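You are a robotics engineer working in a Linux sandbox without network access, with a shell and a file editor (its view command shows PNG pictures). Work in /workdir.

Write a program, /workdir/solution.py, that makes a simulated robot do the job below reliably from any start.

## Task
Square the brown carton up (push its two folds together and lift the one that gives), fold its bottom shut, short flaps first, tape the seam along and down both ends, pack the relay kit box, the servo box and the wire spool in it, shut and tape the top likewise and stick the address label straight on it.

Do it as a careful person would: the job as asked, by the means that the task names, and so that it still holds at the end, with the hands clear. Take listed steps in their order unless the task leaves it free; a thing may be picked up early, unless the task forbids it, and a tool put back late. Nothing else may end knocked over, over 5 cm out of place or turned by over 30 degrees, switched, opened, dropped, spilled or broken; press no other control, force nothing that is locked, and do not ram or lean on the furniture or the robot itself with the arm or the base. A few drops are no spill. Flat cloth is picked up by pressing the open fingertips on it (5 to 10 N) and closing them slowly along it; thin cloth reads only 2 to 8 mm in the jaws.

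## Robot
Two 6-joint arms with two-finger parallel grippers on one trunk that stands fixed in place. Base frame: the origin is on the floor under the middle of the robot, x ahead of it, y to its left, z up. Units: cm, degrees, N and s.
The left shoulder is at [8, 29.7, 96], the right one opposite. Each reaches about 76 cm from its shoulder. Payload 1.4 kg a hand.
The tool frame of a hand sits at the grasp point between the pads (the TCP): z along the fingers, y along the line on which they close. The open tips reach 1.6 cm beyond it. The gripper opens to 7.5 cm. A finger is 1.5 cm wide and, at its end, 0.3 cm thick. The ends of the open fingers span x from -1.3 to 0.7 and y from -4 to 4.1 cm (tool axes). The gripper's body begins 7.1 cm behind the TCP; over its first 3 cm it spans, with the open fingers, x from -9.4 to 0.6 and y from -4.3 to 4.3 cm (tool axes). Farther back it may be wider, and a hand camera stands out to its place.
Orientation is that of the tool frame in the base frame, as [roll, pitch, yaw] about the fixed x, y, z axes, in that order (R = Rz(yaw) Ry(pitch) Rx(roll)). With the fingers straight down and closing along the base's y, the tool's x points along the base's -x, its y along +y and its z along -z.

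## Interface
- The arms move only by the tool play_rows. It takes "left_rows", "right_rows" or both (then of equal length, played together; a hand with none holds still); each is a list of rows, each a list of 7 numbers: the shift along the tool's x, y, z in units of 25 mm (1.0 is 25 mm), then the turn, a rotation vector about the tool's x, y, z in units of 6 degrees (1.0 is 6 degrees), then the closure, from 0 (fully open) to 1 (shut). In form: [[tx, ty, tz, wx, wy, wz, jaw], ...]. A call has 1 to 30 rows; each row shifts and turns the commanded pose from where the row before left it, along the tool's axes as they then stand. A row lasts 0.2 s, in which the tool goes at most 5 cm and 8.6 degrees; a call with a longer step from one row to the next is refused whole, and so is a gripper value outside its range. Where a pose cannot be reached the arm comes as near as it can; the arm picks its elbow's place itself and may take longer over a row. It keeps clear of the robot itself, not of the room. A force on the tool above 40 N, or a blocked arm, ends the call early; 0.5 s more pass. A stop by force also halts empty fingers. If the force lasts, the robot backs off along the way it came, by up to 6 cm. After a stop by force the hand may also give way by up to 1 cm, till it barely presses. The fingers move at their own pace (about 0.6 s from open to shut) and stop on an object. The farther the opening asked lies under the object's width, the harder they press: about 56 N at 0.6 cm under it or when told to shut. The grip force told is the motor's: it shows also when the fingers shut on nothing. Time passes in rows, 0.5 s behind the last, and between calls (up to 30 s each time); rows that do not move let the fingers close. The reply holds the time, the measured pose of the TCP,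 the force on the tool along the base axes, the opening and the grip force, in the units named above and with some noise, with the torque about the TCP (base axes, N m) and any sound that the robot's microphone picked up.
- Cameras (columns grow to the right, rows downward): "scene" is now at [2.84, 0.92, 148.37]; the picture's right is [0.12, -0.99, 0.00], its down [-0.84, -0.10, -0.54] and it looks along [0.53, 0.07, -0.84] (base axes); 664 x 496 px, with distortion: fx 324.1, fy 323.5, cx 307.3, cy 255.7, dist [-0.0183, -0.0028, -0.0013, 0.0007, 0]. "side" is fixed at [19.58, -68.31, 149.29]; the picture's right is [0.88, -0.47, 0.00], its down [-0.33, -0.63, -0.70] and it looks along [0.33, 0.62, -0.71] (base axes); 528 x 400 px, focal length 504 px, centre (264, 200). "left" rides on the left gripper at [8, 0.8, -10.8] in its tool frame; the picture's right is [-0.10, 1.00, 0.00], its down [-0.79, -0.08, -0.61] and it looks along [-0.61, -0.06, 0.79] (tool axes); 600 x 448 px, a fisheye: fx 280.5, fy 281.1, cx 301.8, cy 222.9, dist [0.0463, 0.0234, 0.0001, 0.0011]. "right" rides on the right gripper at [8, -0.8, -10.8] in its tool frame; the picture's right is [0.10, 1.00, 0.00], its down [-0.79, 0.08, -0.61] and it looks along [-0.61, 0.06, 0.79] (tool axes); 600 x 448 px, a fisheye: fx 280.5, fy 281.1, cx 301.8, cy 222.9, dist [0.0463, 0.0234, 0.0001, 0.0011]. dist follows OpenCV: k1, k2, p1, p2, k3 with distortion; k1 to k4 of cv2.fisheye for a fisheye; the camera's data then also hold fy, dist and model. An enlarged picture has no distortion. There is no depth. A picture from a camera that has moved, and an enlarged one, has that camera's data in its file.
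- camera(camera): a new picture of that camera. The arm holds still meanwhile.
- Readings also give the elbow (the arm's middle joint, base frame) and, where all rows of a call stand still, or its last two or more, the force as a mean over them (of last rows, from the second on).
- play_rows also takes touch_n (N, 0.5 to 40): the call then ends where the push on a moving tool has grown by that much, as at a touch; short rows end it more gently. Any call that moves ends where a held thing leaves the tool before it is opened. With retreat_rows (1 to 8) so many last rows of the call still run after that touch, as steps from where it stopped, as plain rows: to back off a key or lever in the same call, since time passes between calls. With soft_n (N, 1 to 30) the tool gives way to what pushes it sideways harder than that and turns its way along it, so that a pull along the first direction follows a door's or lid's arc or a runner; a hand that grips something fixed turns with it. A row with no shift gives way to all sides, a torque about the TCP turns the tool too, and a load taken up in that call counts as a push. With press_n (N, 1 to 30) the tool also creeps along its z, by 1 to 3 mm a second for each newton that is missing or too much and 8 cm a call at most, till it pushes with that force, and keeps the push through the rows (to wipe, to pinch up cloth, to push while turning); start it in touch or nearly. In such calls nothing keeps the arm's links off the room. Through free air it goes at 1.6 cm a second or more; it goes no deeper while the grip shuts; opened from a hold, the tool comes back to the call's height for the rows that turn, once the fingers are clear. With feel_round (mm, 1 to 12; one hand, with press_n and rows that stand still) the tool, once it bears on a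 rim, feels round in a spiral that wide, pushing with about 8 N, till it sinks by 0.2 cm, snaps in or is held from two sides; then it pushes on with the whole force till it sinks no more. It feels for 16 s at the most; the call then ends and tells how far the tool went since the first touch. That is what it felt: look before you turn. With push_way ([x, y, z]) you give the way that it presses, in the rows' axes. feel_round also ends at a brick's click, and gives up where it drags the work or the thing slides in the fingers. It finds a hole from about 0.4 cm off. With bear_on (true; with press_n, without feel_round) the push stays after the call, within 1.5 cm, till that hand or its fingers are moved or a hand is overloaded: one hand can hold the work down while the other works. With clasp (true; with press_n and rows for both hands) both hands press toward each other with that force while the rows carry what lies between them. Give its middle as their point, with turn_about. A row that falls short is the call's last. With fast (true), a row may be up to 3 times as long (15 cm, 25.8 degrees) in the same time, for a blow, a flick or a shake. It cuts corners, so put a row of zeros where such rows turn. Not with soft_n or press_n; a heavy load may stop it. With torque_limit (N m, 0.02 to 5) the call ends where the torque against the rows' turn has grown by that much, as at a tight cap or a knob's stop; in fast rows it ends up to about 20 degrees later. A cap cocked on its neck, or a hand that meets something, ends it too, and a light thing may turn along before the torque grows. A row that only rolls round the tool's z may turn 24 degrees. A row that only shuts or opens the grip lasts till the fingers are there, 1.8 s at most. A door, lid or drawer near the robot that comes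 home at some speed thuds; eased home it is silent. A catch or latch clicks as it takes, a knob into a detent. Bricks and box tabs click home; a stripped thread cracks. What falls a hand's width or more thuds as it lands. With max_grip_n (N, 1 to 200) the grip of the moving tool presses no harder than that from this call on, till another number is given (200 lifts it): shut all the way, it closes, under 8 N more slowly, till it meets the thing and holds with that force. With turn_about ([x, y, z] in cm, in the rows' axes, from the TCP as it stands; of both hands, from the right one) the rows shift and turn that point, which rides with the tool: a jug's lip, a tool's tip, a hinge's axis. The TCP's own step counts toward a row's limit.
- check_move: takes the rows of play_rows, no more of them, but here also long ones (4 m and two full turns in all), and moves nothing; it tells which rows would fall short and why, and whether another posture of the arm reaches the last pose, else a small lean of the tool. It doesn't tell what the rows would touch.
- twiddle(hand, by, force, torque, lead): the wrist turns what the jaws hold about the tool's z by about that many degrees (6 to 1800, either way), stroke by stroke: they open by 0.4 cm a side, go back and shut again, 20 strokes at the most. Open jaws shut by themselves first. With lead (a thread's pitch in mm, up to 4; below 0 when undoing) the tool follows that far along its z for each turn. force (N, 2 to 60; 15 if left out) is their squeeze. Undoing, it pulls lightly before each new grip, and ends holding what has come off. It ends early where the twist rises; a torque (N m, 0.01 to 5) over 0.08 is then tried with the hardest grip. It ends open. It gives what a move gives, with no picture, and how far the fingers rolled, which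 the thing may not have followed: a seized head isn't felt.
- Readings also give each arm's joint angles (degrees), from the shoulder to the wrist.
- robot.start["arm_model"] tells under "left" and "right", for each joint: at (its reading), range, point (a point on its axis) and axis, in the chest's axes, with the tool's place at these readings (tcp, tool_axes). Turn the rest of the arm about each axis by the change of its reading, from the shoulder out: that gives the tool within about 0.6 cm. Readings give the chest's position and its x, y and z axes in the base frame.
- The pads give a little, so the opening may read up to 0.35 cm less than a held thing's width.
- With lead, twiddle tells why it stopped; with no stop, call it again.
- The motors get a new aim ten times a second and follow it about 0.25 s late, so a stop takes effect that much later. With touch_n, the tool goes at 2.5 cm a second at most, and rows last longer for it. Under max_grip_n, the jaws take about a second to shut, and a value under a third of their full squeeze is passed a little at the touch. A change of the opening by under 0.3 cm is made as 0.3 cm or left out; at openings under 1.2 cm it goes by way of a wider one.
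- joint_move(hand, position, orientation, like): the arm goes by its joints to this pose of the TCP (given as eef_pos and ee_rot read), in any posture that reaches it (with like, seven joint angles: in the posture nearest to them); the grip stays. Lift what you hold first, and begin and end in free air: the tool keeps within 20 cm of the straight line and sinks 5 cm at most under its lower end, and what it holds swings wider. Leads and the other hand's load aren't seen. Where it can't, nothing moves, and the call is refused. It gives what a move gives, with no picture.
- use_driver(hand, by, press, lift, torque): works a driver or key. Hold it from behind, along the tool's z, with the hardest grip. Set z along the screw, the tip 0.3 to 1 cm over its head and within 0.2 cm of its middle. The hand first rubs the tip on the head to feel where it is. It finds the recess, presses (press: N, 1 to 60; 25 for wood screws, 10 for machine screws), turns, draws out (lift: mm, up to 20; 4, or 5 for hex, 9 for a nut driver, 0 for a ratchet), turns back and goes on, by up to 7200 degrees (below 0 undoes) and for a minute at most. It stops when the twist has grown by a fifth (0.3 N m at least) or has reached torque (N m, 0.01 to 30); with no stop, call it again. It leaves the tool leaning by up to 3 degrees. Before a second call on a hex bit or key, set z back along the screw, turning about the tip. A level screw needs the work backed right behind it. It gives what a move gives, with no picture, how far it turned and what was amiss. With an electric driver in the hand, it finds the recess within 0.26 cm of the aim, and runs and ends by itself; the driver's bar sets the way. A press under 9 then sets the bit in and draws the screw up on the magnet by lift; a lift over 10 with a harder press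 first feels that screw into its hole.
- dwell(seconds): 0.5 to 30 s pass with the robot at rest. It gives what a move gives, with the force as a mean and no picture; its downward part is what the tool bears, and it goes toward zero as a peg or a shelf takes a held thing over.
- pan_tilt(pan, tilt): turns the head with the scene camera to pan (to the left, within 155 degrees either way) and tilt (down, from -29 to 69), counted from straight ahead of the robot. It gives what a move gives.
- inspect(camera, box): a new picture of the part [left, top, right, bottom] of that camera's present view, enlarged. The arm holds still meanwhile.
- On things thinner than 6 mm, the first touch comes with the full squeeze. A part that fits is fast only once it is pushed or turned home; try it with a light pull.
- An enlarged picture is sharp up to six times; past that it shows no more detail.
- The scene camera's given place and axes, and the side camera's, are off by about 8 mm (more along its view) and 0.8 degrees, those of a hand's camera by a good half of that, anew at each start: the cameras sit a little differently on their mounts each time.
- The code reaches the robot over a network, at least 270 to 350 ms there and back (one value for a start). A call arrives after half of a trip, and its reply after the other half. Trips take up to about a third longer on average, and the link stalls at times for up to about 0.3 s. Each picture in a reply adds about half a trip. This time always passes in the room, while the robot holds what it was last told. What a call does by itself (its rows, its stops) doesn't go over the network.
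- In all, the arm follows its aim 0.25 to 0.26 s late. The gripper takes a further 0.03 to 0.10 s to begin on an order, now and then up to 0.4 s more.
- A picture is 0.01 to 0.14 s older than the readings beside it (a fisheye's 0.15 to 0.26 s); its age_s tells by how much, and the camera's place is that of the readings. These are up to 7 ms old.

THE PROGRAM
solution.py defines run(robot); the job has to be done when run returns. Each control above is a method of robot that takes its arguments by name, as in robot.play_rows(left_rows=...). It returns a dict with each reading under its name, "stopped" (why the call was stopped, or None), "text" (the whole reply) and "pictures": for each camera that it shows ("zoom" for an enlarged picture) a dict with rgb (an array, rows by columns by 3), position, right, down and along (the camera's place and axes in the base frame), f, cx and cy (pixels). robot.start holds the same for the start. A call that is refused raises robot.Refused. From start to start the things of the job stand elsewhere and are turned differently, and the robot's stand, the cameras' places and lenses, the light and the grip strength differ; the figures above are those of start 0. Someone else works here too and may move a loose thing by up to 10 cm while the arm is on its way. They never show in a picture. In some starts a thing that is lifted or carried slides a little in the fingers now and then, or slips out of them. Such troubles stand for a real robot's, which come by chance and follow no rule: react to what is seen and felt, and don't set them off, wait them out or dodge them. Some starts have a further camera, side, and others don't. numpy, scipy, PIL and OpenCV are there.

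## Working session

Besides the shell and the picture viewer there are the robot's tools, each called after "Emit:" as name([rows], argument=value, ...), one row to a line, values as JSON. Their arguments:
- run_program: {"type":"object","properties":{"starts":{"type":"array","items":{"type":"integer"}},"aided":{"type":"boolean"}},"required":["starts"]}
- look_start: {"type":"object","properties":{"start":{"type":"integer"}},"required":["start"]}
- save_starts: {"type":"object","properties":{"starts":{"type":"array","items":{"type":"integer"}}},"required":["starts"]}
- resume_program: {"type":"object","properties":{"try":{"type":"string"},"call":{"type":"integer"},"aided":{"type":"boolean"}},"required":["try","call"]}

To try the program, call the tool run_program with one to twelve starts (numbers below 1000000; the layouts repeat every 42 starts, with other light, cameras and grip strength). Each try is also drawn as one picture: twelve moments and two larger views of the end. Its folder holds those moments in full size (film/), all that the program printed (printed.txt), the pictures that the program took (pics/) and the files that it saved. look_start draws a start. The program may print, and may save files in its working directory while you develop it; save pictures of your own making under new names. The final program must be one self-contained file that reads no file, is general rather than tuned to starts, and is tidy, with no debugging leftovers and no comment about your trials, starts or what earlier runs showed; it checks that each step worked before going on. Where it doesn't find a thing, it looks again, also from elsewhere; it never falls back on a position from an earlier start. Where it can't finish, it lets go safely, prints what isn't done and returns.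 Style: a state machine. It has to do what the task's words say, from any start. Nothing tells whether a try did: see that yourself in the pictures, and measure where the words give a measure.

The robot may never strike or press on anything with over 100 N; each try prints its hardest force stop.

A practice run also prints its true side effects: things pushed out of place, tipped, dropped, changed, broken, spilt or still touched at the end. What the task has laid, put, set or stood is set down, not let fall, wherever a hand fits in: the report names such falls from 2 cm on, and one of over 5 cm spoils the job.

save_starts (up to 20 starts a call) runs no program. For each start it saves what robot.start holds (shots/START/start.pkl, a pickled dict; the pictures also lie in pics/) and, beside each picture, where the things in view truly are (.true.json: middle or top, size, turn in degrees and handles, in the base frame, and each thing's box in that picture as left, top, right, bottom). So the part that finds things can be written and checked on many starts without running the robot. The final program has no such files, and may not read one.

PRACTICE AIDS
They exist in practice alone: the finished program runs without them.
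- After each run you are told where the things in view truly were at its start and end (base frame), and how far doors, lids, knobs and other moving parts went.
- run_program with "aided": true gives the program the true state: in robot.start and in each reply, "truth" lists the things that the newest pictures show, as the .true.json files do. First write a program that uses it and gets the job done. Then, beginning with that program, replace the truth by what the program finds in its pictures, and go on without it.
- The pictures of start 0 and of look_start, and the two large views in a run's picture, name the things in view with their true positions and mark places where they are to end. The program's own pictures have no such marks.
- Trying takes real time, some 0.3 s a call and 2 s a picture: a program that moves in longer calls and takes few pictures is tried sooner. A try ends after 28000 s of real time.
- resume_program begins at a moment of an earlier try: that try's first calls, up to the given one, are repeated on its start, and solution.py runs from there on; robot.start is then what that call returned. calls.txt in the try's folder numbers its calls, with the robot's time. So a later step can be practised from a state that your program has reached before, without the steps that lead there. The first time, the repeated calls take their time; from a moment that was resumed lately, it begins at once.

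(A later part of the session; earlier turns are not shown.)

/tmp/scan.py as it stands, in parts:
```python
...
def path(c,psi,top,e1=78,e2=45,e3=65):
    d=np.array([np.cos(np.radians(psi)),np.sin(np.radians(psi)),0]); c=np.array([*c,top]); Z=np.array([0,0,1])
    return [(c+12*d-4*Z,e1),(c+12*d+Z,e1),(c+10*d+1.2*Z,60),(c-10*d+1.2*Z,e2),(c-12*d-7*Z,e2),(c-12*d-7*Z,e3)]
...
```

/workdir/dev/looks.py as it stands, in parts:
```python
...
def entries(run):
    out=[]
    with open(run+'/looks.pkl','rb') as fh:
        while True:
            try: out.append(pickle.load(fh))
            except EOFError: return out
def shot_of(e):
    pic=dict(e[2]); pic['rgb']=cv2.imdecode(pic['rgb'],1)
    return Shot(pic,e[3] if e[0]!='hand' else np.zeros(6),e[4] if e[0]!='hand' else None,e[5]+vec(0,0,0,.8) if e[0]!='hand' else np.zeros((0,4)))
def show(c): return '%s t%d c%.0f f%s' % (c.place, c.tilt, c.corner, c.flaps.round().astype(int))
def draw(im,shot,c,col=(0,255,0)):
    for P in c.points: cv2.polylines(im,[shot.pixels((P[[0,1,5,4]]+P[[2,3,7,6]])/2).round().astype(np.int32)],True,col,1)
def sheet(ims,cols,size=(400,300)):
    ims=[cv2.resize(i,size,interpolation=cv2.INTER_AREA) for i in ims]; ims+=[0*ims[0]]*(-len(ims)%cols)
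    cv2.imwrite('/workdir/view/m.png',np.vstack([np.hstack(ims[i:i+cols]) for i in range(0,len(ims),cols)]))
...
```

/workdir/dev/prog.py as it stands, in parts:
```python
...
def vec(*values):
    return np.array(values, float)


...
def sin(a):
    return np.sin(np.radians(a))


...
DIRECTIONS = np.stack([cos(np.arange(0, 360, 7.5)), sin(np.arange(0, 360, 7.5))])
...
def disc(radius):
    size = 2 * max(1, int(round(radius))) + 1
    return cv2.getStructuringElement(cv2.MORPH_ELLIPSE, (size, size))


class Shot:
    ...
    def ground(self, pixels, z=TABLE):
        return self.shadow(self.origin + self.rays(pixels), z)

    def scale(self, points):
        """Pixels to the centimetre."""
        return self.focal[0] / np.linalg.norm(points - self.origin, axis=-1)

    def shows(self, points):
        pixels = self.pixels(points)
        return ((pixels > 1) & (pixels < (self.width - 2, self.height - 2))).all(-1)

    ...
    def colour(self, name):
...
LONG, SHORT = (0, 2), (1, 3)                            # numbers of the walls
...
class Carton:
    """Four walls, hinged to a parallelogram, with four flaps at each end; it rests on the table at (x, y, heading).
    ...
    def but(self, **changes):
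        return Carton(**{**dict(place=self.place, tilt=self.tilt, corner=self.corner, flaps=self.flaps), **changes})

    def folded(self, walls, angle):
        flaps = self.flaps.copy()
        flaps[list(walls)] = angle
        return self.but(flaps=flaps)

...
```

```bash
cd /workdir; cat src/j_job.py dev/harness.py tools/build.py dev/looks.py
```

```text
# ---------------------------------------------------------------- the job

RAISED = vec(0, -10, 60, 35, 90, 0)                     # joint angles that leave the table in view
SQUARING_PLACE, FLAP_PLACE, TAPING_PLACE = vec(44, -12, -90), vec(39, -4, -90), vec(46, -14, -43)


def thing_outline(shot, boxes, margin):
    mask = np.zeros_like(shot.free)
    for box in boxes:
        mask |= shot.area(box.centre + (CUBE * (box.half + margin)) @ box.R.T)
    return mask


class Job:
    """The state machine: each state does one step, checks it and names the next state."""

    def __init__(self, robot):
        self.robot, self.room, self.carton = robot, Room(), None
        self.arms = Arms(robot, lambda: self.room.boxes() + (self.carton.panels() if self.carton else []))
        self.eyes = Eyes(robot, self.arms)
        self.bottom_done = False

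    # -- looking

    def raise_arms(self, *hands, jaw=None):
        goals = {hand: forward(hand, RAISED)[2:] for hand in hands or HANDS}
        goals = {hand: goal for hand, goal in goals.items() if np.linalg.norm(goal[0] - self.arms.aim[hand][0]) > 3}
        if goals:
            self.arms.travel(goals, jaw)

    def look(self, expected):
        raise NotImplementedError

    def still_there(self):
        """Looks again when the hands have come near, as the carton may have been moved meanwhile."""
        before = self.carton
        self.look(before)
        if np.abs(self.carton.points - before.points)[WALLS].max() > 1.3:
            raise Failed('the carton has been moved')

    def survey(self):
        self.raise_arms()
        shots = self.eyes.calibrate()
        finders = {'carton': find_flat, 'gun': find_gun, 'label': find_label,
                   **{name: lambda shot, name=name: find_item(shot, name) for name in ITEMS}}
        found = {}
        for name, finder in finders.items():
            found[name] = next((place for place in map(finder, shots) if place is not None), None)
            if found[name] is None:
                raise Failed('the %s is not to be seen' % name)
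        self.carton = Carton(found.pop('carton'), 90, 2)
        self.room.places.update(found)
        shot = max(shots, key=lambda shot: shot.axes[2] @ unit(self.carton.centre - shot.origin))
        known = thing_outline(shot, self.room.boxes()[1:] + [self.carton.hull(), PLATE], 1.2)
        self.room.edge = edge = find_edge(shot, self.carton.centre, known)
        left = rz(edge[2])[:2, 1]
        wall = max([place[:2] @ left + 12 for place in found.values()] + [vec(x, 43) @ left for x in (-15, 15)])
        self.room.places['wall'] = np.r_[edge[:2] + wall * left, edge[2]]
        leaflet = find_leaflet(shot, edge, known)
        if leaflet is not None:
            self.room.places['leaflet'] = leaflet
        self.gun_home = found['gun']
        return 'square_up'

    # -- moving the carton

    def approach(self, plan, jaw):
        self.arms.travel({hand: poses[0] for hand, poses in plan.poses.items()}, jaw)
        self.still_there()

    def play(self, plan, steps, **options):
        return self.arms.follow([{hand: poses[k] for hand, poses in plan.poses.items()} for k in steps], **options)

    def by_flaps(self, plan, goal, hold=None):
        """Takes hold of flaps, goes through the plan and lets go."""
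        hands, count = list(plan.poses), len(next(iter(plan.poses.values())))
        self.approach(plan, 0.5 if self.carton.tilt == 0 else 0.07)
        self.play(plan, [1], step=1.2)
        held = self.arms.grip(hands, 1) > 0.1
        if held:
            pause, seconds = hold or (count - 2, 0)
            self.play(plan, range(2, pause + 1), step=1.5)
            if hold:
                self.arms.wait(seconds)
                self.play(plan, range(pause + 1, count - 1), step=1.5)
            self.carton = goal
        self.arms.grip(hands, 0.55)
        self.play(plan, [-1 if held else 0], step=1.5)
        self.raise_arms(*hands)
        self.look(self.carton)
        if not held:
            raise Failed('the flap was missed')

    def bring(self, ideal, plan, good=1.0, spread=30):
        """Takes the standing carton to a place where `plan` can be done, if it isn't at one, and returns that plan."""
        for _ in range(3):
            self.carton = self.carton.facing(ideal[2])
            made = plan(self.carton)
            if made and made.score >= good:
                return made

            def both(goal):
                there = plan(goal)
                way = there and plan_carry(self.room, self.carton, goal)
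                return way and Plan(min(there.score, way.score + 0.5), way.poses)

            goal, way = first_good(stations(self.room, self.carton, ideal, spread), both, good + 0.4)
            if not way or made and made.score > way.score - 0.3:
                break
            self.by_flaps(way, goal)
            good = min(good, way.score / 2)
        else:
            made = plan(self.carton)
        if not made:
            raise Failed('there is no room to work on the carton')
        return made

    # -- squaring up

    def square_up(self):
        self.look(self.carton)
        if self.carton.corner > 30:
            return 'stand_up'
        plan = plan_squaring(self.room, self.carton) if abs(wrap(self.carton.place[2] + 90)) < 70 else None
        if not plan or plan.score < 0.3:
            goal, there = first_good(stations(self.room, self.carton, SQUARING_PLACE), lambda c: plan_squaring(self.room, c))
            if there and (not plan or there.score > plan.score + 0.3):
                self.drag(goal)
                return 'square_up'
        if not plan:
            raise Failed('there is no room to square the carton up')
        self.lift_fold(plan)
        self.raise_arms()
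        self.look(self.carton)
        if self.carton.corner < 30:
            raise Failed('the carton stayed flat')
        return 'stand_up'

    def lift_fold(self, plan):
        arms, flat = self.arms, self.carton
        along, R = flat.R[:, 0], {hand: plan.poses[hand][0][1] for hand in HANDS}
        tips = {hand: plan.poses[hand][0][0] + R[hand] @ TIP for hand in HANDS}
        arms.travel({hand: tip_at(tips[hand] + 5 * Z, R[hand]) for hand in HANDS}, 1)
        self.still_there()
        arms.follow([{hand: tip_at(tips[hand] + 1.8 * Z, R[hand]) for hand in HANDS}], step=1.2)
        for hand in HANDS:
            arms.shift(hand, -3.3 * Z, step=0.5, touch_n=10)
            tips[hand][2] = arms.point(hand)[2]
        table, hover = tips[RIGHT][2], 0.55
        for inward in (0, 1, 2, 3, 3.7):
            arms.play({RIGHT: between(arms.aim[RIGHT], tip_at(tips[RIGHT] - inward * along + hover * Z, R[RIGHT]), 2)})
            hover += 0.6 * (table + 0.3 - arms.point(RIGHT)[2])
        tips = {LEFT: arms.point(LEFT), RIGHT: vec(*arms.point(RIGHT)[:2], table + hover)}

        def push(force, tip):
            goals = {LEFT: pressing(LEFT, tip_at(tips[LEFT], R[LEFT]), 0.7 * force * along - 3 * Z),
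                     RIGHT: pressing(RIGHT, tip_at(tip, R[RIGHT]), -force * along)}
            return {hand: between(arms.aim[hand], goal, max(4, steps_between(arms.aim[hand], goal, 1.5, 4))) for hand, goal in goals.items()}

        arms.play(push(6, tips[RIGHT]))
        span, fold = (arms.point(RIGHT) - arms.point(LEFT)) @ along, tips[RIGHT] + 0.8 * Z
        for force in (6, 12, 17, 22, 27, 32):
            moved = arms.play(push(force, fold))
            if not moved or (arms.point(RIGHT) - arms.point(LEFT)) @ along < span - 3:
                break
        fold[2] -= 0.8
        for angle, force in ((6, 14), (15, 10), (30, 7), (45, 6), (60, 5), (75, 4), (90, 3), (100, 2), (107, 2)):
            arms.play(push(force, fold_arc(flat, fold, [angle])[0]))
        arms.wait(6)
        arms.line(RIGHT, *[tip_at(tip + 0.6 * along, R[RIGHT]) for tip in fold_arc(flat, fold, (90, 75, 60, 45))], step=1.5)
        arms.follow([{LEFT: tip_at(tips[LEFT] + 2.5 * (Z - 0.7 * along), R[LEFT]),
                      RIGHT: tip_at(fold_arc(flat, fold, [45])[0] + 2 * along + 5 * Z, R[RIGHT])}], step=1.5)
        self.carton = flat.but(corner=60, place=flat.place - np.r_[along[:2] * (1 + WIDTH / 2 * (1 - cos(60))), 0])

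    def drag(self, goal):
        """Slides the flat carton toward a goal, by at most 45 degrees."""
        flat, arms = self.carton, self.arms
        angle = wrap(goal.place[2] - flat.place[2])
        goal = goal.but(place=vec(*goal.place[:2], flat.place[2] + angle))
        goal = flat.toward(goal, 1 / np.ceil(abs(angle) / 45 + 0.01))
        plan = plan_drag(self.room, flat, goal)
        if not plan:
            raise Failed('the flat carton cannot be slid')
        above = lambda k, z: {hand: (poses[k][0] + z * Z, poses[k][1]) for hand, poses in plan.poses.items()}
        arms.travel(above(0, 4), 1)
        self.still_there()
        arms.follow([above(0, 0.5)], step=1)
        arms.follow([{hand: pressing(hand, pose, -7 * Z) for hand, pose in above(k, 0).items()} for k in range(4)], step=0.8)
        arms.follow([above(3, 0.5), above(3, 4)], step=1)
        self.raise_arms()
        self.carton = goal

    def stand_up(self):
        """Tips the lying carton so that its working end is on top."""
        self.look(self.carton)
        if self.carton.tilt:
            tube = self.carton
            ideal = vec(*FLAP_PLACE[:2], tube.place[2] / 2 - 45)
            goal, plan = first_good(stations(self.room, tube.but(tilt=0), ideal, 60), lambda c: plan_carry(self.room, tube, c), 1.2)
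            if not plan:
                raise Failed('there is no room to stand the carton up')
            self.by_flaps(plan, goal)
        if self.carton.tilt:
            raise Failed('the carton did not stand up')
        return 'pack' if self.bottom_done else 'true_up'

    def true_up(self):
        """Bends the corner creases past square until the tube stays square."""
        self.look(self.carton)
        for seconds in (4, 15, 30):
            off = self.carton.corner - 90
            if abs(off) < 5:
                break
            corner = WIDEST_CORNER + 3 if off < 0 else 60 - off / 2
            plan = self.bring(FLAP_PLACE, lambda c: plan_shear(self.room, c, corner), 0.3, 60)
            self.by_flaps(plan, plan.goal, (5, seconds))
        if abs(self.carton.corner - 90) > 9:
            raise Failed('the carton will not stay square')
        return 'fold_short'

    # -- folding

    def fold_short(self):
        self.look(self.carton)
        plan = self.bring(FLAP_PLACE, lambda c: plan_short(self.room, c), 0.7)
        self.approach(plan, 1 - PINCH_OPEN / 7.5)
        self.play(plan, range(1, 5), step=1.2)
        self.play(plan, [5], step=0.2, jaws=dict.fromkeys(HANDS, 1 - PINCH_SHUT / 7.5), jaws_over=(0, 1))
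        self.arms.wait(15)
        self.play(plan, [4], step=0.4, jaws=dict.fromkeys(HANDS, 1 - PINCH_OPEN / 7.5), jaws_over=(0, 1))
        self.play(plan, [6], step=1.5)
        self.carton = self.carton.folded(SHORT, 90)
        self.raise_arms()
        self.look(self.carton)
        if self.carton.flaps[list(SHORT)].min() < 84:
            raise Failed('a short flap springs back too far')
        return 'fold_long'

    def fold_long(self):
        self.look(self.carton)
        plan = self.bring(TAPING_PLACE, lambda c: plan_long(self.room, c) if abs(c.place[2] + 43) < 10 else None, 0.7)
        self.approach(plan, 1)
        self.play(plan, range(1, 6), step=1.2)
        self.arms.wait(15)
        self.play(plan, (4, 3, 2, 1), step=1.5)
        self.carton = self.carton.folded(LONG, 50)
        self.raise_arms()
        self.look(self.carton)
        return None




# ================================================================ DEV HARNESS (not part of the final program)
import os, glob, pickle, copyreg, time, traceback
np.set_printoptions(precision=1, suppress=True, linewidth=200, legacy='1.25')
def startno():
    m = re.search(r'start(\d+)', os.getcwd()); return int(m.group(1)) if m else 0
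def sig(r): return np.r_[r['time_s'] / 5, r['left_eef_pos'], r['right_eef_pos'], r['left_grip_width'], r['right_grip_width']]
def dump(c): return c and (c.place, c.tilt, c.corner, c.flaps)
def show(c): return '%s t%d c%.0f f%s' % (c.place, c.tilt, c.corner, c.flaps.round().astype(int))
class Spy:
    def __init__(s, robot): s.robot, s.start, s.Refused, s.n, s.truth, s.fresh, s.heard = robot, robot.start, robot.Refused, 0, {}, {}, []
    def __getattr__(s, name):
        def call(**k):
            s.n += 1; r = getattr(s.robot, name)(**k)
            if r.get('pictures'): s.fresh = {t['name']: t for t in r.get('truth') or []}; s.truth.update(s.fresh)
            if r.get('stopped') and 'touch' not in r['stopped']: print('  STOP@%d' % s.n, r['stopped'][:110])
            if 'out of reach' in r['text'] or 'would meet' in r['text']: print('  SHORT@%d' % s.n, [l for l in r['text'].split('\n') if 'reach' in l or 'meet' in l][0][:140])
            s.heard += [l[7:] for l in r['text'].split('\n') if l.startswith('heard')]
            return r
        return call
NAMES = ['brown carton' + (' %s wall' % w if w != 'front' else '') for w in ('front', 'right', 'back', 'left')] + \
        ['brown carton %s %s flap' % (w, e) for e in ('bottom', 'top') for w in ('front', 'right', 'back', 'left')]
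def true_carton(T, expected, flipped):
    have = [k for k in range(12) if NAMES[k] in T and 'centre' in T[NAMES[k]]]
    if len(have) < 2: return None
    P = np.array([T[NAMES[k]]['centre'] for k in have]); old = expected.other_end().flaps if flipped else expected.flaps
    fl = [T[NAMES[k]]['now'] if k in have else None for k in range(4, 12)]
    fl = [f if f is not None else (fl[(k + 2) % 4 + k // 4 * 4] or old[k]) for k, f in enumerate(fl)]
    cs = [180 - T[n]['now'] if 'back' in n else T[n]['now'] for n in NAMES[1:4] if n in T]
    corner = cs[0] if cs else expected.corner
    best = None
    for tilt in (0, 90, -90, 180):
        M = Carton(vec(0, 0, 0), tilt, corner, fl).middles[have]; a, b = M - M.mean(0), P - P.mean(0)
        h = np.degrees(np.arctan2((a[:, 0] * b[:, 1] - a[:, 1] * b[:, 0]).sum(), (a[:, :2] * b[:, :2]).sum()))
        t = P.mean(0) - rz(h) @ M.mean(0); e = np.abs(M @ rz(h).T + [t[0], t[1], 0] - P).mean()
        if best is None or e < best[0]: best = (e, Carton(vec(t[0], t[1], h), tilt, corner, fl))
    c = best[1].other_end() if flipped else best[1]
    if best[0] > .3: print('   (truth misfit %.1f)' % best[0])
    if c.tilt == 0: return c.facing(expected.place[2])
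    if c.tilt == -expected.tilt: c = Carton(c.place + vec(0, 0, 180), -c.tilt, c.corner, c.flaps[[2, 3, 0, 1, 6, 7, 4, 5]])
    return c.but(place=vec(*c.place[:2], expected.place[2] + wrap(c.place[2] - expected.place[2])))
class DevJob(Job):
    def log(s, kind, shot, *more):
        pic = dict(shot.picture); pic['rgb'] = cv2.imencode('.jpg', pic['rgb'], [1, 97])[1]
        with open('looks.pkl', 'ab') as f:
            pickle.dump((kind, s.state, pic, s.eyes.mount, s.eyes.grey, np.vstack([s.arms.balls(h) for h in HANDS]), dict(s.room.places), {h: s.arms.pose(h) for h in HANDS}, *more), f)
    def look(s, expected):
        if USE_VISION:
            try: Job.look(s, expected)
            finally:
                t = true_carton(s.robot.fresh, expected, s.bottom_done)
                for shot in s.eyes.recent: s.log('carton', shot, dump(expected), dump(t))
                s.eyes.recent.clear()
                if t is None or VERBOSE: print('  see', show(s.carton))
                if t is not None and (VERBOSE or np.abs(t.points - s.carton.points)[:4].max() > .8): print('  TRUE', show(t), 'seen', show(s.carton))
            return
        shot = s.eyes.close_up(expected.centre, 22); T = dict(s.robot.fresh)
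        s.carton = true_carton(T, expected, s.bottom_done)
        s.log('carton', shot, dump(expected), dump(s.carton))
        if s.carton is None: s.carton = expected; print('  no truth')
        elif np.abs(s.carton.points - expected.points).max() > .25: print('  true', show(s.carton), 'off', s.carton.place - expected.place)
    def save(s):
        s.arms.play({LEFT: [s.arms.aim[LEFT]]})
        d = {k: v for k, v in s.__dict__.items() if k not in ('robot', 'arms', 'eyes', 'room', 'carton')}
        v = s.eyes.view
        with open('state3.pkl', 'ab') as f:
            pickle.dump((sig(s.arms.reply), d, dump(s.carton), s.room.__dict__, (s.arms.aim, s.arms.jaw, s.arms.load), (s.eyes.mount, s.eyes.grey, v and v.picture), s.robot.n), f)
    def restore(s):
        for f in sorted(glob.glob('/workdir/runs/*_start%d/state3.pkl' % startno()))[::-1]:
            with open(f, 'rb') as fh:
                while True:
                    try: e = pickle.load(fh)
                    except EOFError: break
                    if np.abs(e[0] - sig(s.robot.start)).max() < .5:
                        s.__dict__.update(e[1]); s.carton = e[2] and Carton(*e[2]); s.room.__dict__.update(e[3])
                        s.arms.aim, s.arms.jaw, s.arms.load = e[4]; s.eyes.mount, s.eyes.grey, pic = e[5]; s.eyes.view = pic and s.eyes._shot(pic); s.robot.n = e[6]
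                        return True
        print('NO SAVED STATE')
def run(robot):
    job = DevJob(Spy(robot)); job.state = 'survey'; fails = 0
    if robot.start['time_s'] > 0: job.restore(); RESUMED(job)
    while job.state and job.state != STOP_AT:
        job.save(); print('%s @%d t=%d' % (job.state, job.robot.n, job.arms.reply['time_s']), *job.robot.heard); job.robot.heard.clear()
        try: job.state = getattr(job, job.state)()
        except Failed as e:
            print('  FAILED', e); fails += 1
            if fails > MAX_FAILS: break
            if hasattr(job, 'recover'): job.recover()
            else: job.raise_arms()
    job.save(); print('end %s @%d t=%d' % (job.state, job.robot.n, job.arms.reply['time_s']), *job.robot.heard)
    if QUIET: job.raise_arms(); robot.pan_tilt(pan=150, tilt=-25)
USE_VISION, VERBOSE, STOP_AT, MAX_FAILS, QUIET = False, False, None, 1, False
RESUMED = lambda job: None
"""build.py -> dev/prog.py;  build.py final -> solution.py;  build.py dev 'python code' -> solution.py with the harness"""
import glob,sys
s=''.join(open(f).read() for f in sorted(glob.glob('/workdir/src/*.py'))).rstrip()+'\n'
open('/workdir/dev/prog.py','w').write(s)
if sys.argv[1:2]==['final']: open('/workdir/solution.py','w').write(s)
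if sys.argv[1:2]==['dev']: open('/workdir/solution.py','w').write(s+open('/workdir/dev/harness.py').read()+'\n'.join(open(a).read() if a.endswith('.py') else a for a in sys.argv[2:])+'\n')
print(len(s.split('\n')),'lines')
import sys,pickle,glob; sys.path[:0]=['/workdir/dev']
from prog import *
np.set_printoptions(precision=1,suppress=True,linewidth=200,legacy='1.25')
def entries(run):
    out=[]
    with open(run+'/looks.pkl','rb') as fh:
        while True:
            try: out.append(pickle.load(fh))
            except EOFError: return out
def shot_of(e):
    pic=dict(e[2]); pic['rgb']=cv2.imdecode(pic['rgb'],1)
    return Shot(pic,e[3] if e[0]!='hand' else np.zeros(6),e[4] if e[0]!='hand' else None,e[5]+vec(0,0,0,.8) if e[0]!='hand' else np.zeros((0,4)))
def show(c): return '%s t%d c%.0f f%s' % (c.place, c.tilt, c.corner, c.flaps.round().astype(int))
def draw(im,shot,c,col=(0,255,0)):
    for P in c.points: cv2.polylines(im,[shot.pixels((P[[0,1,5,4]]+P[[2,3,7,6]])/2).round().astype(np.int32)],True,col,1)
def sheet(ims,cols,size=(400,300)):
    ims=[cv2.resize(i,size,interpolation=cv2.INTER_AREA) for i in ims]; ims+=[0*ims[0]]*(-len(ims)%cols)
    cv2.imwrite('/workdir/view/m.png',np.vstack([np.hstack(ims[i:i+cols]) for i in range(0,len(ims),cols)]))
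if __name__=='__main__':
    E=entries(sys.argv[1]); ims=[]
    for k in (eval(sys.argv[2]) if len(sys.argv)>2 else range(len(E))):
        e=E[k]; im=shot_of(e).picture['rgb'][:,:,::-1].copy(); cv2.putText(im,'%d %s'%(k,e[1]),(5,28),0,1,(0,0,255),2); ims.append(im)
    sheet(ims,4)
```

```bash
cd /workdir; python3 dev/looks.py runs/052_start11; python3 - <<'E'
import sys; sys.path[:0]=['dev']
from looks import *
for r in ('052_start11','052_start0','052_start18'):
    for k,e in enumerate(entries('runs/'+r)):
        print(r,k,e[1],e[2]['rgb'].shape, round(e[2]['f']), 'exp',show(Carton(*e[8])),'| true',e[9] and show(Carton(*e[9])))
E
```

```text
052_start11 0 square_up (107162,) 962 exp [ 44.9 -16.  -89.3] t90 c2 f[0 0 0 0 0 0 0 0] | true None
052_start11 1 square_up (109843,) 962 exp [ 44.9 -16.  -89.3] t90 c2 f[0 0 0 0 0 0 0 0] | true [ 44.5 -16.  -90. ] t90 c2 f[0 0 0 0 0 0 0 0]
052_start11 2 square_up (113806,) 897 exp [ 44.9 -11.2 -89.3] t90 c60 f[0 0 0 0 0 0 0 0] | true None
052_start11 3 stand_up (113705,) 897 exp [ 44.9 -11.2 -89.3] t90 c60 f[0 0 0 0 0 0 0 0] | true None
052_start11 4 stand_up (116557,) 897 exp [ 44.9 -11.2 -89.3] t90 c60 f[0 0 0 0 0 0 0 0] | true [ 44.6 -10.5 -89.7] t90 c63 f[0 0 0 0 1 0 0 0]
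052_start11 5 stand_up (115382,) 777 exp [ 35.   -6.  -91.6] t0 c60 f[0 0 0 0 0 0 0 0] | true None
052_start11 6 true_up (115282,) 777 exp [ 35.   -6.  -91.6] t0 c60 f[0 0 0 0 0 0 0 0] | true None
052_start11 7 true_up (114476,) 777 exp [ 35.   -6.  -91.6] t0 c60 f[0 0 0 0 0 0 0 0] | true [ 36.8  -4.7 -95.5] t0 c64 f[0 0 2 0 2 0 0 0]
052_start11 8 true_up (117199,) 787 exp [ 36.8  -4.7 -95.5] t0 c64 f[0 0 2 0 2 0 0 0] | true None
052_start11 9 true_up (115509,) 787 exp [ 36.8  -4.7 -95.5] t0 c64 f[0 0 2 0 2 0 0 0] | true [ 36.6  -4.7 -95.2] t0 c64 f[0 0 1 0 2 0 0 0]
052_start11 10 true_up (116131,) 787 exp [ 36.8  -4.7 -95.5] t0 c90 f[0 0 2 0 2 0 0 0] | true None
052_start11 11 fold_short (116102,) 787 exp [ 36.8  -4.7 -95.5] t0 c90 f[0 0 2 0 2 0 0 0] | true None
052_start11 12 fold_short (117067,) 787 exp [ 36.8  -4.7 -95.5] t0 c90 f[0 0 2 0 2 0 0 0] | true [ 37.1  -4.1 -95. ] t0 c86 f[ 0 -1  0  1  1  0  1  0]
052_start11 13 fold_short (115496,) 787 exp [ 37.1  -4.1 -95. ] t0 c86 f[ 0 90  0 90  1  0  1  0] | true None
052_start11 14 fold_long (115672,) 787 exp [ 37.1  -4.1 -95. ] t0 c86 f[ 0 90  0 90  1  0  1  0] | true None
052_start11 15 fold_long (111696,) 787 exp [ 37.1  -4.1 -95. ] t0 c86 f[ 0 90  0 90  1  0  1  0] | true [ 37.2  -4.8 -95.8] t0 c87 f[ -1 103  -1 103   1   0   1   0]
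052_start11 16 fold_long (117571,) 862 exp [ 47. -15. -43.] t0 c86 f[ 0 90  0 90  1  0  1  0] | true [ 48.8 -15.6 -45. ] t0 c86 f[-1 90 -1 90  1  0  1  0]
052_start11 17 fold_long (119697,) 874 exp [ 48.8 -15.6 -45. ] t0 c86 f[-1 90 -1 90  1  0  1  0] | true [ 48.9 -15.7 -48. ] t0 c87 f[-1 94 -1 94  1  0  1  0]
052_start11 18 fold_long (120149,) 875 exp [ 48.9 -15.7 -48. ] t0 c87 f[50 94 50 94  1  0  1  0] | true None
052_start0 0 square_up (101821,) 956 exp [ 45.9  -8.1 -66.6] t90 c2 f[0 0 0 0 0 0 0 0] | true None
052_start0 1 square_up (106085,) 956 exp [ 45.9  -8.1 -66.6] t90 c2 f[0 0 0 0 0 0 0 0] | true [ 45.8  -8.  -67.9] t90 c2 f[0 0 0 0 0 0 0 0]
052_start0 2 square_up (110167,) 885 exp [ 44.   -3.8 -66.6] t90 c60 f[0 0 0 0 0 0 0 0] | true None
052_start0 3 stand_up (110064,) 885 exp [ 44.   -3.8 -66.6] t90 c60 f[0 0 0 0 0 0 0 0] | true None
052_start0 4 stand_up (116834,) 885 exp [ 44.   -3.8 -66.6] t90 c60 f[0 0 0 0 0 0 0 0] | true [ 45.   -4.6 -68.1] t90 c48 f[0 0 0 0 1 0 0 0]
052_start0 5 stand_up (108569,) 901 exp [ 45.   -4.6 -68.1] t90 c48 f[0 0 0 0 1 0 0 0] | true None
052_start0 6 stand_up (115060,) 901 exp [ 45.   -4.6 -68.1] t90 c48 f[0 0 0 0 1 0 0 0] | true [ 45.   -4.6 -68.1] t90 c48 f[0 0 0 0 1 0 0 0]
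052_start0 7 stand_up (113310,) 810 exp [ 41.  -3. -78.] t0 c48 f[0 0 0 0 1 0 0 0] | true None
052_start0 8 true_up (113225,) 810 exp [ 41.  -3. -78.] t0 c48 f[0 0 0 0 1 0 0 0] | true None
052_start0 9 true_up (113932,) 810 exp [ 41.  -3. -78.] t0 c48 f[0 0 0 0 1 0 0 0] | true [ 40.8  -4.8 -75.6] t0 c64 f[ 0  0 -1  0  1 -1  0 -1]
052_start18 0 square_up (102249,) 891 exp [ 31.3 -15.2 -91.6] t90 c2 f[0 0 0 0 0 0 0 0] | true None
052_start18 1 square_up (109264,) 891 exp [ 31.3 -15.2 -91.6] t90 c2 f[0 0 0 0 0 0 0 0] | true [ 31.  -14.6 -93.1] t90 c2 f[0 0 0 0 0 0 0 0]
052_start18 2 square_up (106885,) 906 exp [ 35. -15. -84.] t90 c2 f[0 0 0 0 0 0 0 0] | true None
052_start18 3 square_up (105126,) 906 exp [ 35. -15. -84.] t90 c2 f[0 0 0 0 0 0 0 0] | true [ 33.4 -14.4 -88.1] t90 c2 f[0 0 0 0 0 0 0 0]
052_start18 4 square_up (106897,) 895 exp [ 33.4 -14.4 -88.1] t90 c2 f[0 0 0 0 0 0 0 0] | true None
052_start18 5 square_up (105236,) 895 exp [ 33.4 -14.4 -88.1] t90 c2 f[0 0 0 0 0 0 0 0] | true [ 33.4 -14.4 -88.1] t90 c2 f[0 0 0 0 0 0 0 0]
052_start18 6 square_up (115079,) 829 exp [ 33.3  -9.7 -88.1] t90 c60 f[0 0 0 0 0 0 0 0] | true None
052_start18 7 stand_up (114924,) 829 exp [ 33.3  -9.7 -88.1] t90 c60 f[0 0 0 0 0 0 0 0] | true None
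```

View /workdir/view/m.png

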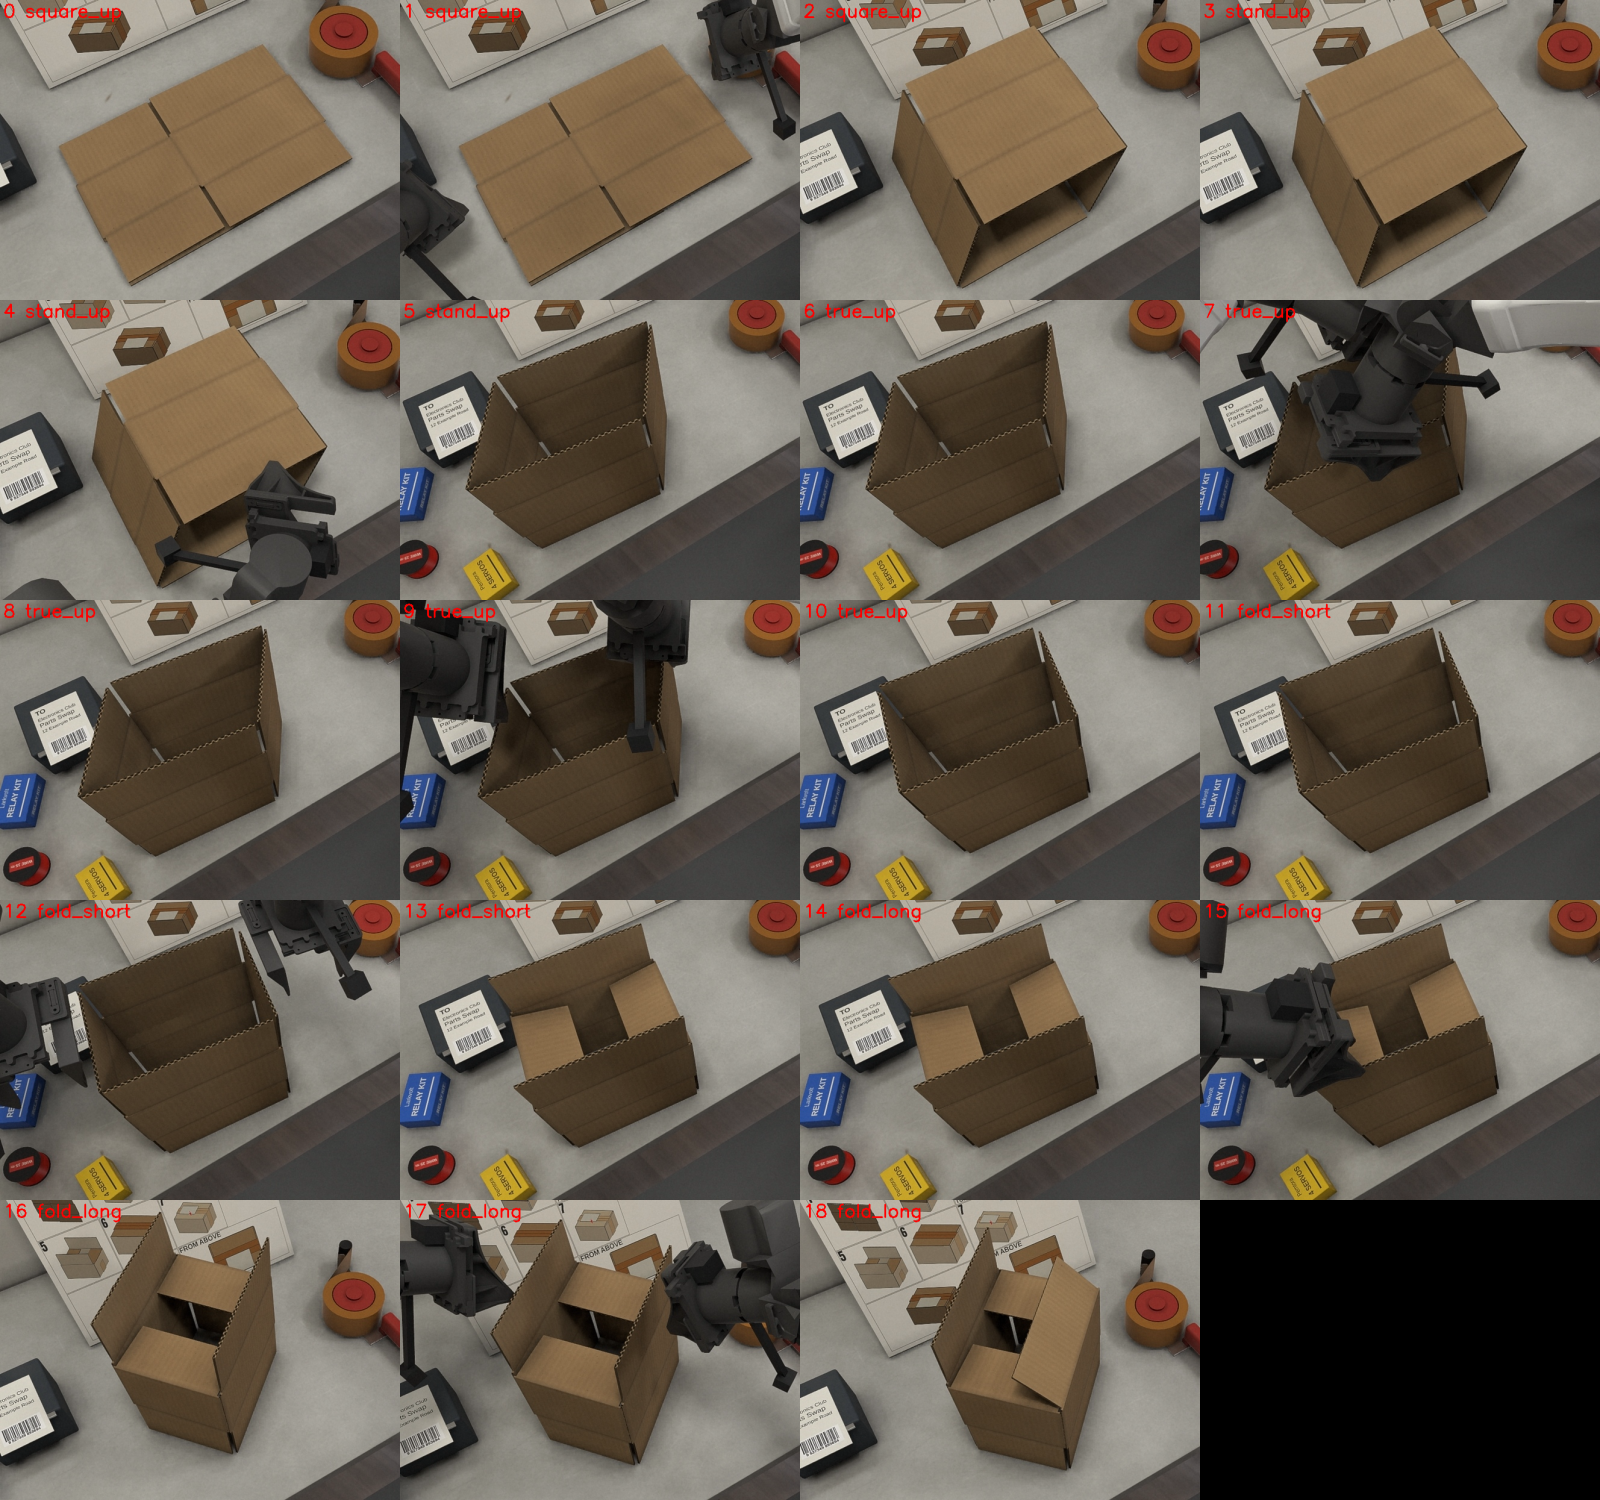

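```bash
cd /workdir; cat > src/e_fit.py <<'E'
# ---------------------------------------------------------------- seeing how the carton stands

RIM = np.array([(a, 0, b) if k else (b, 0, a) for k in (0, 1) for b in (-1, 1) for a in np.linspace(-0.88, 0.88, 7)])
RIM_WAYS = np.repeat([Z, X], len(RIM) // 2, 0)


class CartonFit:
    """Rates how well a carton explains a picture, by the card within its outline and the contrast along its edges."""

    def __init__(self, shot, near):
        self.shot, scale = shot, shot.scale(near)
        self.shrink = min(1.0, 4 / scale)
        vote = np.where(shot.colour('card') | shot.colour('tape'), 1.0, -1.0) * shot.free
        self.vote = cv2.resize(vote, None, fx=self.shrink, fy=self.shrink, interpolation=cv2.INTER_AREA)
        self.cell = 1 / (self.shrink * scale) ** 2
        slopes = np.array([np.gradient(cv2.GaussianBlur(image, (0, 0), 0.05 * scale))[::-1]
                           for image in (shot.light, shot.red - shot.blue)]) * scale
        across = np.linalg.norm(np.einsum('dk,cdvu->kcvu', DIRECTIONS[:, :24:3], slopes), axis=1)
        across = across / (across + 0.5)
        self.contrast = np.array([cv2.GaussianBlur((across[k] - 0.5 * across[k - 4] - 0.1) * shot.free, (0, 0), 0.15 * scale)
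                                  for k in range(8)])

    def outline(self, carton):
        mask = np.zeros(self.vote.shape, np.uint8)
        pixels = np.clip((self.shot.pixels(carton.points) + 0.5) * self.shrink - 0.5, -2000, 2000)
        for corners in np.round(16 * pixels).astype(np.int32):
            cv2.fillConvexPoly(mask, cv2.convexHull(corners), 1, shift=4)
        return mask

    def area_score(self, carton):
        return self.cell * self.vote[self.outline(carton) > 0].sum()

    def edges(self, carton):
        """The contrast at the points of the panels' rims that are in sight, and the length that each point stands for."""
        turned = np.swapaxes(carton.axes, 1, 2)
        points = (carton.middles[:, None] + (RIM * carton.half[:, None]) @ turned).reshape(-1, 3)
        ways, lengths = (RIM_WAYS @ turned).reshape(-1, 3), (carton.half @ RIM_WAYS.T).ravel() / 3.5
        local = (points - carton.middles[:, None]) @ carton.axes
        eye = (self.shot.origin - carton.middles[:, None]) @ carton.axes
        share = local[..., 1] / (local[..., 1] - eye[..., 1] + 1e-9)
        through = np.abs(local + share[..., None] * (eye - local))[..., ::2] < carton.half[:, None, ::2]
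        seen = ~((share > 0.003) & (share < 1) & through.all(-1)).any(0) & self.shot.shows(points)
        pixels, ahead = self.shot.pixels(points[seen]), self.shot.pixels(points[seen] + ways[seen])
        normal = np.round(np.arctan2(*(ahead - pixels).T[::-1]) / np.pi * 8 + 4) % 8
        shortened = np.linalg.norm(ahead - pixels, axis=1) / self.shot.scale(points[seen])
        return ndimage.map_coordinates(self.contrast, [normal, pixels[:, 1], pixels[:, 0]], order=1), lengths[seen] * shortened

    def score(self, carton):
        contrast, lengths = self.edges(carton)
        return self.area_score(carton) + 0.8 * contrast @ lengths

    def centred(self, carton):
        """The carton, slid to where its outline covers the most card."""
        mask = self.outline(carton)
        left, top, width, height = cv2.boundingRect(mask)
        if min(width, height) < 4:
            return carton
        reach = int(14 / np.sqrt(self.cell))
        vote = np.pad(self.vote, reach).astype(np.float32)[top:top + height + 2 * reach, left:left + width + 2 * reach]
        by = cv2.minMaxLoc(cv2.matchTemplate(vote, mask[top:top + height, left:left + width].astype(np.float32), cv2.TM_CCORR))[3]
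        pixel = self.shot.pixels(carton.centre) + (np.array(by) - reach) / self.shrink
        return carton.but(place=np.r_[self.shot.ground(pixel, carton.centre[2]), carton.place[2]])

    def refined(self, carton, steps, flaps=()):
        """Climbs to the best fit, by steps of the given sizes (cm); only the named flaps may move."""
        moves = np.eye(12)[:4] * vec(1, 1, 5, 7, *[0] * 8)
        if carton.tilt == 0:
            moves = np.vstack([moves, moves[2] - 0.7 * moves[3]])
        else:
            moves = np.vstack([moves, moves[3] + np.r_[-0.9 * sin(carton.corner) * carton.R[:2, 0], np.zeros(10)]])
        moves = np.vstack([moves[:3] if carton.corner < 5 else moves, 10 * np.eye(12)[[4 + k for k in flaps]]])
        state, best = np.r_[carton.place, carton.corner, carton.flaps], self.score(carton)
        for step in steps:
            for _ in range(12):
                before = best
                for move in np.vstack([moves, -moves]):
                    new = state + step * move
                    trial = Carton(new[:3], carton.tilt, max(new[3], 2), new[4:])
                    score = self.score(trial)
                    if score > best:
                        state, best, carton = new, score, trial
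                if best < before + 0.05:
                    break
        return carton

    def best(self, guess, flaps):
        """The fit that a guess leads to, with the named flaps free to stand at any angle."""
        starts = [guess] + [self.centred(guess.but(place=guess.place + a * Z)) for a in (-25, -12, 0, 12, 25)]
        carton = self.refined(max(starts, key=self.area_score), (1.5, 0.6))
        for _ in range(2):
            for k in flaps:
                angles = np.arange(-40, 92 if k in LONG else 130, 3.0)
                carton = max((carton.folded([k], a) for a in angles), key=self.score)
            carton = self.refined(carton, (0.8, 0.3, 0.12), flaps)
        return carton

    def doubt(self, carton):
        """The share of a band along the outline that shows card on the wrong side of it."""
        mask, band = self.outline(carton), disc(1.5 / np.sqrt(self.cell))
        inner, outer = (mask > 0) & (cv2.erode(mask, band) == 0), (mask == 0) & (cv2.dilate(mask, band) > 0)
        wrong = np.maximum(-self.vote[inner], 0).sum() + 0.5 * np.maximum(self.vote[outer], 0).sum()
        return (wrong + 20) / (np.abs(self.vote[inner | outer]).sum() + 20)


E
python3 tools/build.py; cat > dev/t_fit.py <<'E'
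import sys,time; sys.path[:0]=['/workdir/dev']
from looks import *
ims=[]
for r in sys.argv[1].split(','):
    E=entries('runs/'+r)
    for k,e in enumerate(E):
        if e[0]!='carton' or (len(sys.argv)>2 and k not in eval(sys.argv[2])): continue
        shot=shot_of(e); exp=Carton(*e[8]); t0=time.time()
        f=CartonFit(shot,exp.centre); c=f.best(exp,range(4) if exp.tilt==0 else ())
        t=e[9] and Carton(*e[9])
        print(r[-7:],k,show(c),'d%.2f %.1fs'%(f.doubt(c),time.time()-t0),'|',t and (c.place-t.place,round(c.corner-t.corner),(c.flaps-t.flaps)[:4].round(), round(f.score(c)-f.score(t))))
        im=shot.picture['rgb'][:,:,::-1].copy(); draw(im,shot,c); cv2.putText(im,'%d'%k,(5,28),0,1,(0,0,255),2); ims.append(im)
sheet(ims[:20],4)
E
python3 dev/t_fit.py 052_start11,052_start0,052_start18
```

```text
1465 lines
start11 0 [ 44.6 -16.1 -90.8] t90 c2 f[0 0 0 0 0 0 0 0] d0.06 0.9s | None
start11 1 [ 44.6 -16.2 -90.2] t90 c2 f[0 0 0 0 0 0 0 0] d0.06 0.5s | (array([ 0.1, -0.2, -0.2]), 0, array([0., 0., 0., 0.]), 5)
start11 2 [ 44.7 -10.7 -90.2] t90 c64 f[0 0 0 0 0 0 0 0] d0.07 0.3s | None
start11 3 [ 44.7 -10.7 -90.2] t90 c64 f[0 0 0 0 0 0 0 0] d0.07 0.3s | None
start11 4 [ 44.6 -10.7 -89.6] t90 c64 f[0 0 0 0 0 0 0 0] d0.08 0.4s | (array([-0.1, -0.2,  0.1]), 1, array([ 0.,  0.,  0., -0.]), 7)
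start11 5 [ 37.   -5.  -95.8] t0 c64 f[-1  1  5  2  0  0  0  0] d0.06 1.0s | None
start11 6 [ 37.   -5.  -95.8] t0 c64 f[-1  1  5  2  0  0  0  0] d0.06 1.4s | None
start11 7 [ 37.1  -5.1 -93.7] t0 c62 f[ 1  1 83 -1  0  0  0  0] d0.05 0.9s | (array([ 0.3, -0.5,  1.8]), -2, array([ 1.,  1., 82., -1.]), 11)
start11 8 [ 36.6  -4.9 -95.5] t0 c64 f[2 1 2 2 2 0 0 0] d0.08 0.8s | None
start11 9 [ 36.9  -5.  -95.5] t0 c64 f[-1  0  4  2  2  0  0  0] d0.05 1.4s | (array([ 0.2, -0.3, -0.3]), 1, array([-1.,  0.,  2.,  2.]), 18)
start11 10 [ 37.2  -4.2 -95.5] t0 c87 f[1 0 1 4 2 0 0 0] d0.06 1.0s | None
start11 11 [ 37.2  -4.4 -94.9] t0 c86 f[1 1 1 3 2 0 0 0] d0.06 1.0s | None
start11 12 [ 37.2  -4.2 -95.5] t0 c87 f[2 0 1 4 2 0 0 0] d0.06 1.3s | (array([ 0.1, -0.1, -0.5]), 1, array([2., 2., 1., 2.]), 16)
start11 13 [ 37.3  -5.  -95.6] t0 c87 f[  0 101  -1 102   1   0   1   0] d0.08 0.8s | None
start11 14 [ 37.3  -5.  -95.9] t0 c88 f[  0 102  -1 103   1   0   1   0] d0.08 0.9s | None
start11 15 [ 37.4  -4.9 -95.6] t0 c87 f[ -1 106   1 101   1   0   1   0] d0.05 1.4s | (array([ 0.2, -0.1,  0.2]), 0, array([ 0.,  3.,  2., -2.]), 6)
start11 16 [ 48.8 -15.8 -47.5] t0 c86 f[ 0 94 -1 93  1  0  1  0] d0.09 1.1s | (array([-0. , -0.2, -2.5]), 0, array([2., 4., 0., 3.]), 34)
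start11 17 [ 48.9 -15.8 -47.4] t0 c87 f[-1 95  0 23  1  0  1  0] d0.09 1.3s | (array([-0. , -0.1,  0.6]), -1, array([  0.,   1.,   2., -71.]), 8)
start11 18 [ 45.9 -18.9 -43.5] t0 c87 f[50 92  3 93  1  0  1  0] d0.10 1.0s | None
_start0 0 [ 45.7  -8.3 -68.1] t90 c2 f[0 0 0 0 0 0 0 0] d0.05 0.3s | None
_start0 1 [ 45.7  -8.3 -68.1] t90 c2 f[0 0 0 0 0 0 0 0] d0.05 0.6s | (array([-0.1, -0.3, -0.1]), 0, array([0., 0., 0., 0.]), 16)
_start0 2 [ 45.1  -4.8 -68.1] t90 c47 f[0 0 0 0 0 0 0 0] d0.05 0.5s | None
_start0 3 [ 45.1  -4.8 -68.1] t90 c47 f[0 0 0 0 0 0 0 0] d0.05 0.4s | None
_start0 4 [ 45.   -4.7 -68.1] t90 c47 f[0 0 0 0 0 0 0 0] d0.05 0.3s | (array([-0. , -0.1,  0. ]), 0, array([0., 0., 0., 0.]), 6)
_start0 5 [ 45.   -4.7 -68.1] t90 c48 f[0 0 0 0 1 0 0 0] d0.05 0.3s | None
_start0 6 [ 45.1  -4.7 -68.1] t90 c47 f[0 0 0 0 1 0 0 0] d0.07 0.3s | (array([ 0.1, -0.1,  0. ]), -1, array([0., 0., 0., 0.]), 5)
_start0 7 [ 40.8  -5.  -74.7] t0 c64 f[0 2 0 1 1 0 0 0] d0.05 1.3s | None
_start0 8 [ 40.8  -5.  -74.7] t0 c64 f[0 2 0 1 1 0 0 0] d0.05 1.0s | None
_start0 9 [ 40.7  -5.6 -75. ] t0 c59 f[ -1   5 -20  -2   1   0   0   0] d0.06 1.0s | (array([-0. , -0.9,  0.6]), -5, array([ -1.,   5., -19.,  -2.]), -3)
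start18 0 [ 31.4 -14.7 -92.8] t90 c2 f[0 0 0 0 0 0 0 0] d0.11 0.5s | None
start18 1 [ 31.7 -14.6 -91.6] t90 c2 f[0 0 0 0 0 0 0 0] d0.08 0.3s | (array([ 0.7, -0. ,  1.5]), 0, array([0., 0., 0., 0.]), 24)
start18 2 [ 33.6 -14.4 -87.9] t90 c2 f[0 0 0 0 0 0 0 0] d0.05 0.3s | None
start18 3 [ 33.6 -14.4 -87.9] t90 c2 f[0 0 0 0 0 0 0 0] d0.05 0.2s | (array([ 0.1, -0. ,  0.2]), 0, array([-0.,  0.,  0.,  0.]), 1)
start18 4 [ 33.6 -14.5 -88.1] t90 c2 f[0 0 0 0 0 0 0 0] d0.05 0.2s | None
start18 5 [ 33.6 -14.5 -88.1] t90 c2 f[0 0 0 0 0 0 0 0] d0.05 0.3s | (array([ 0.1, -0.1, -0.1]), 0, array([0., 0., 0., 0.]), 3)
start18 6 [ 35.  -12.5 -85.1] t90 c52 f[0 0 0 0 0 0 0 0] d0.07 0.3s | None
start18 7 [ 35.  -12.5 -85.1] t90 c52 f[0 0 0 0 0 0 0 0] d0.06 0.3s | None
```

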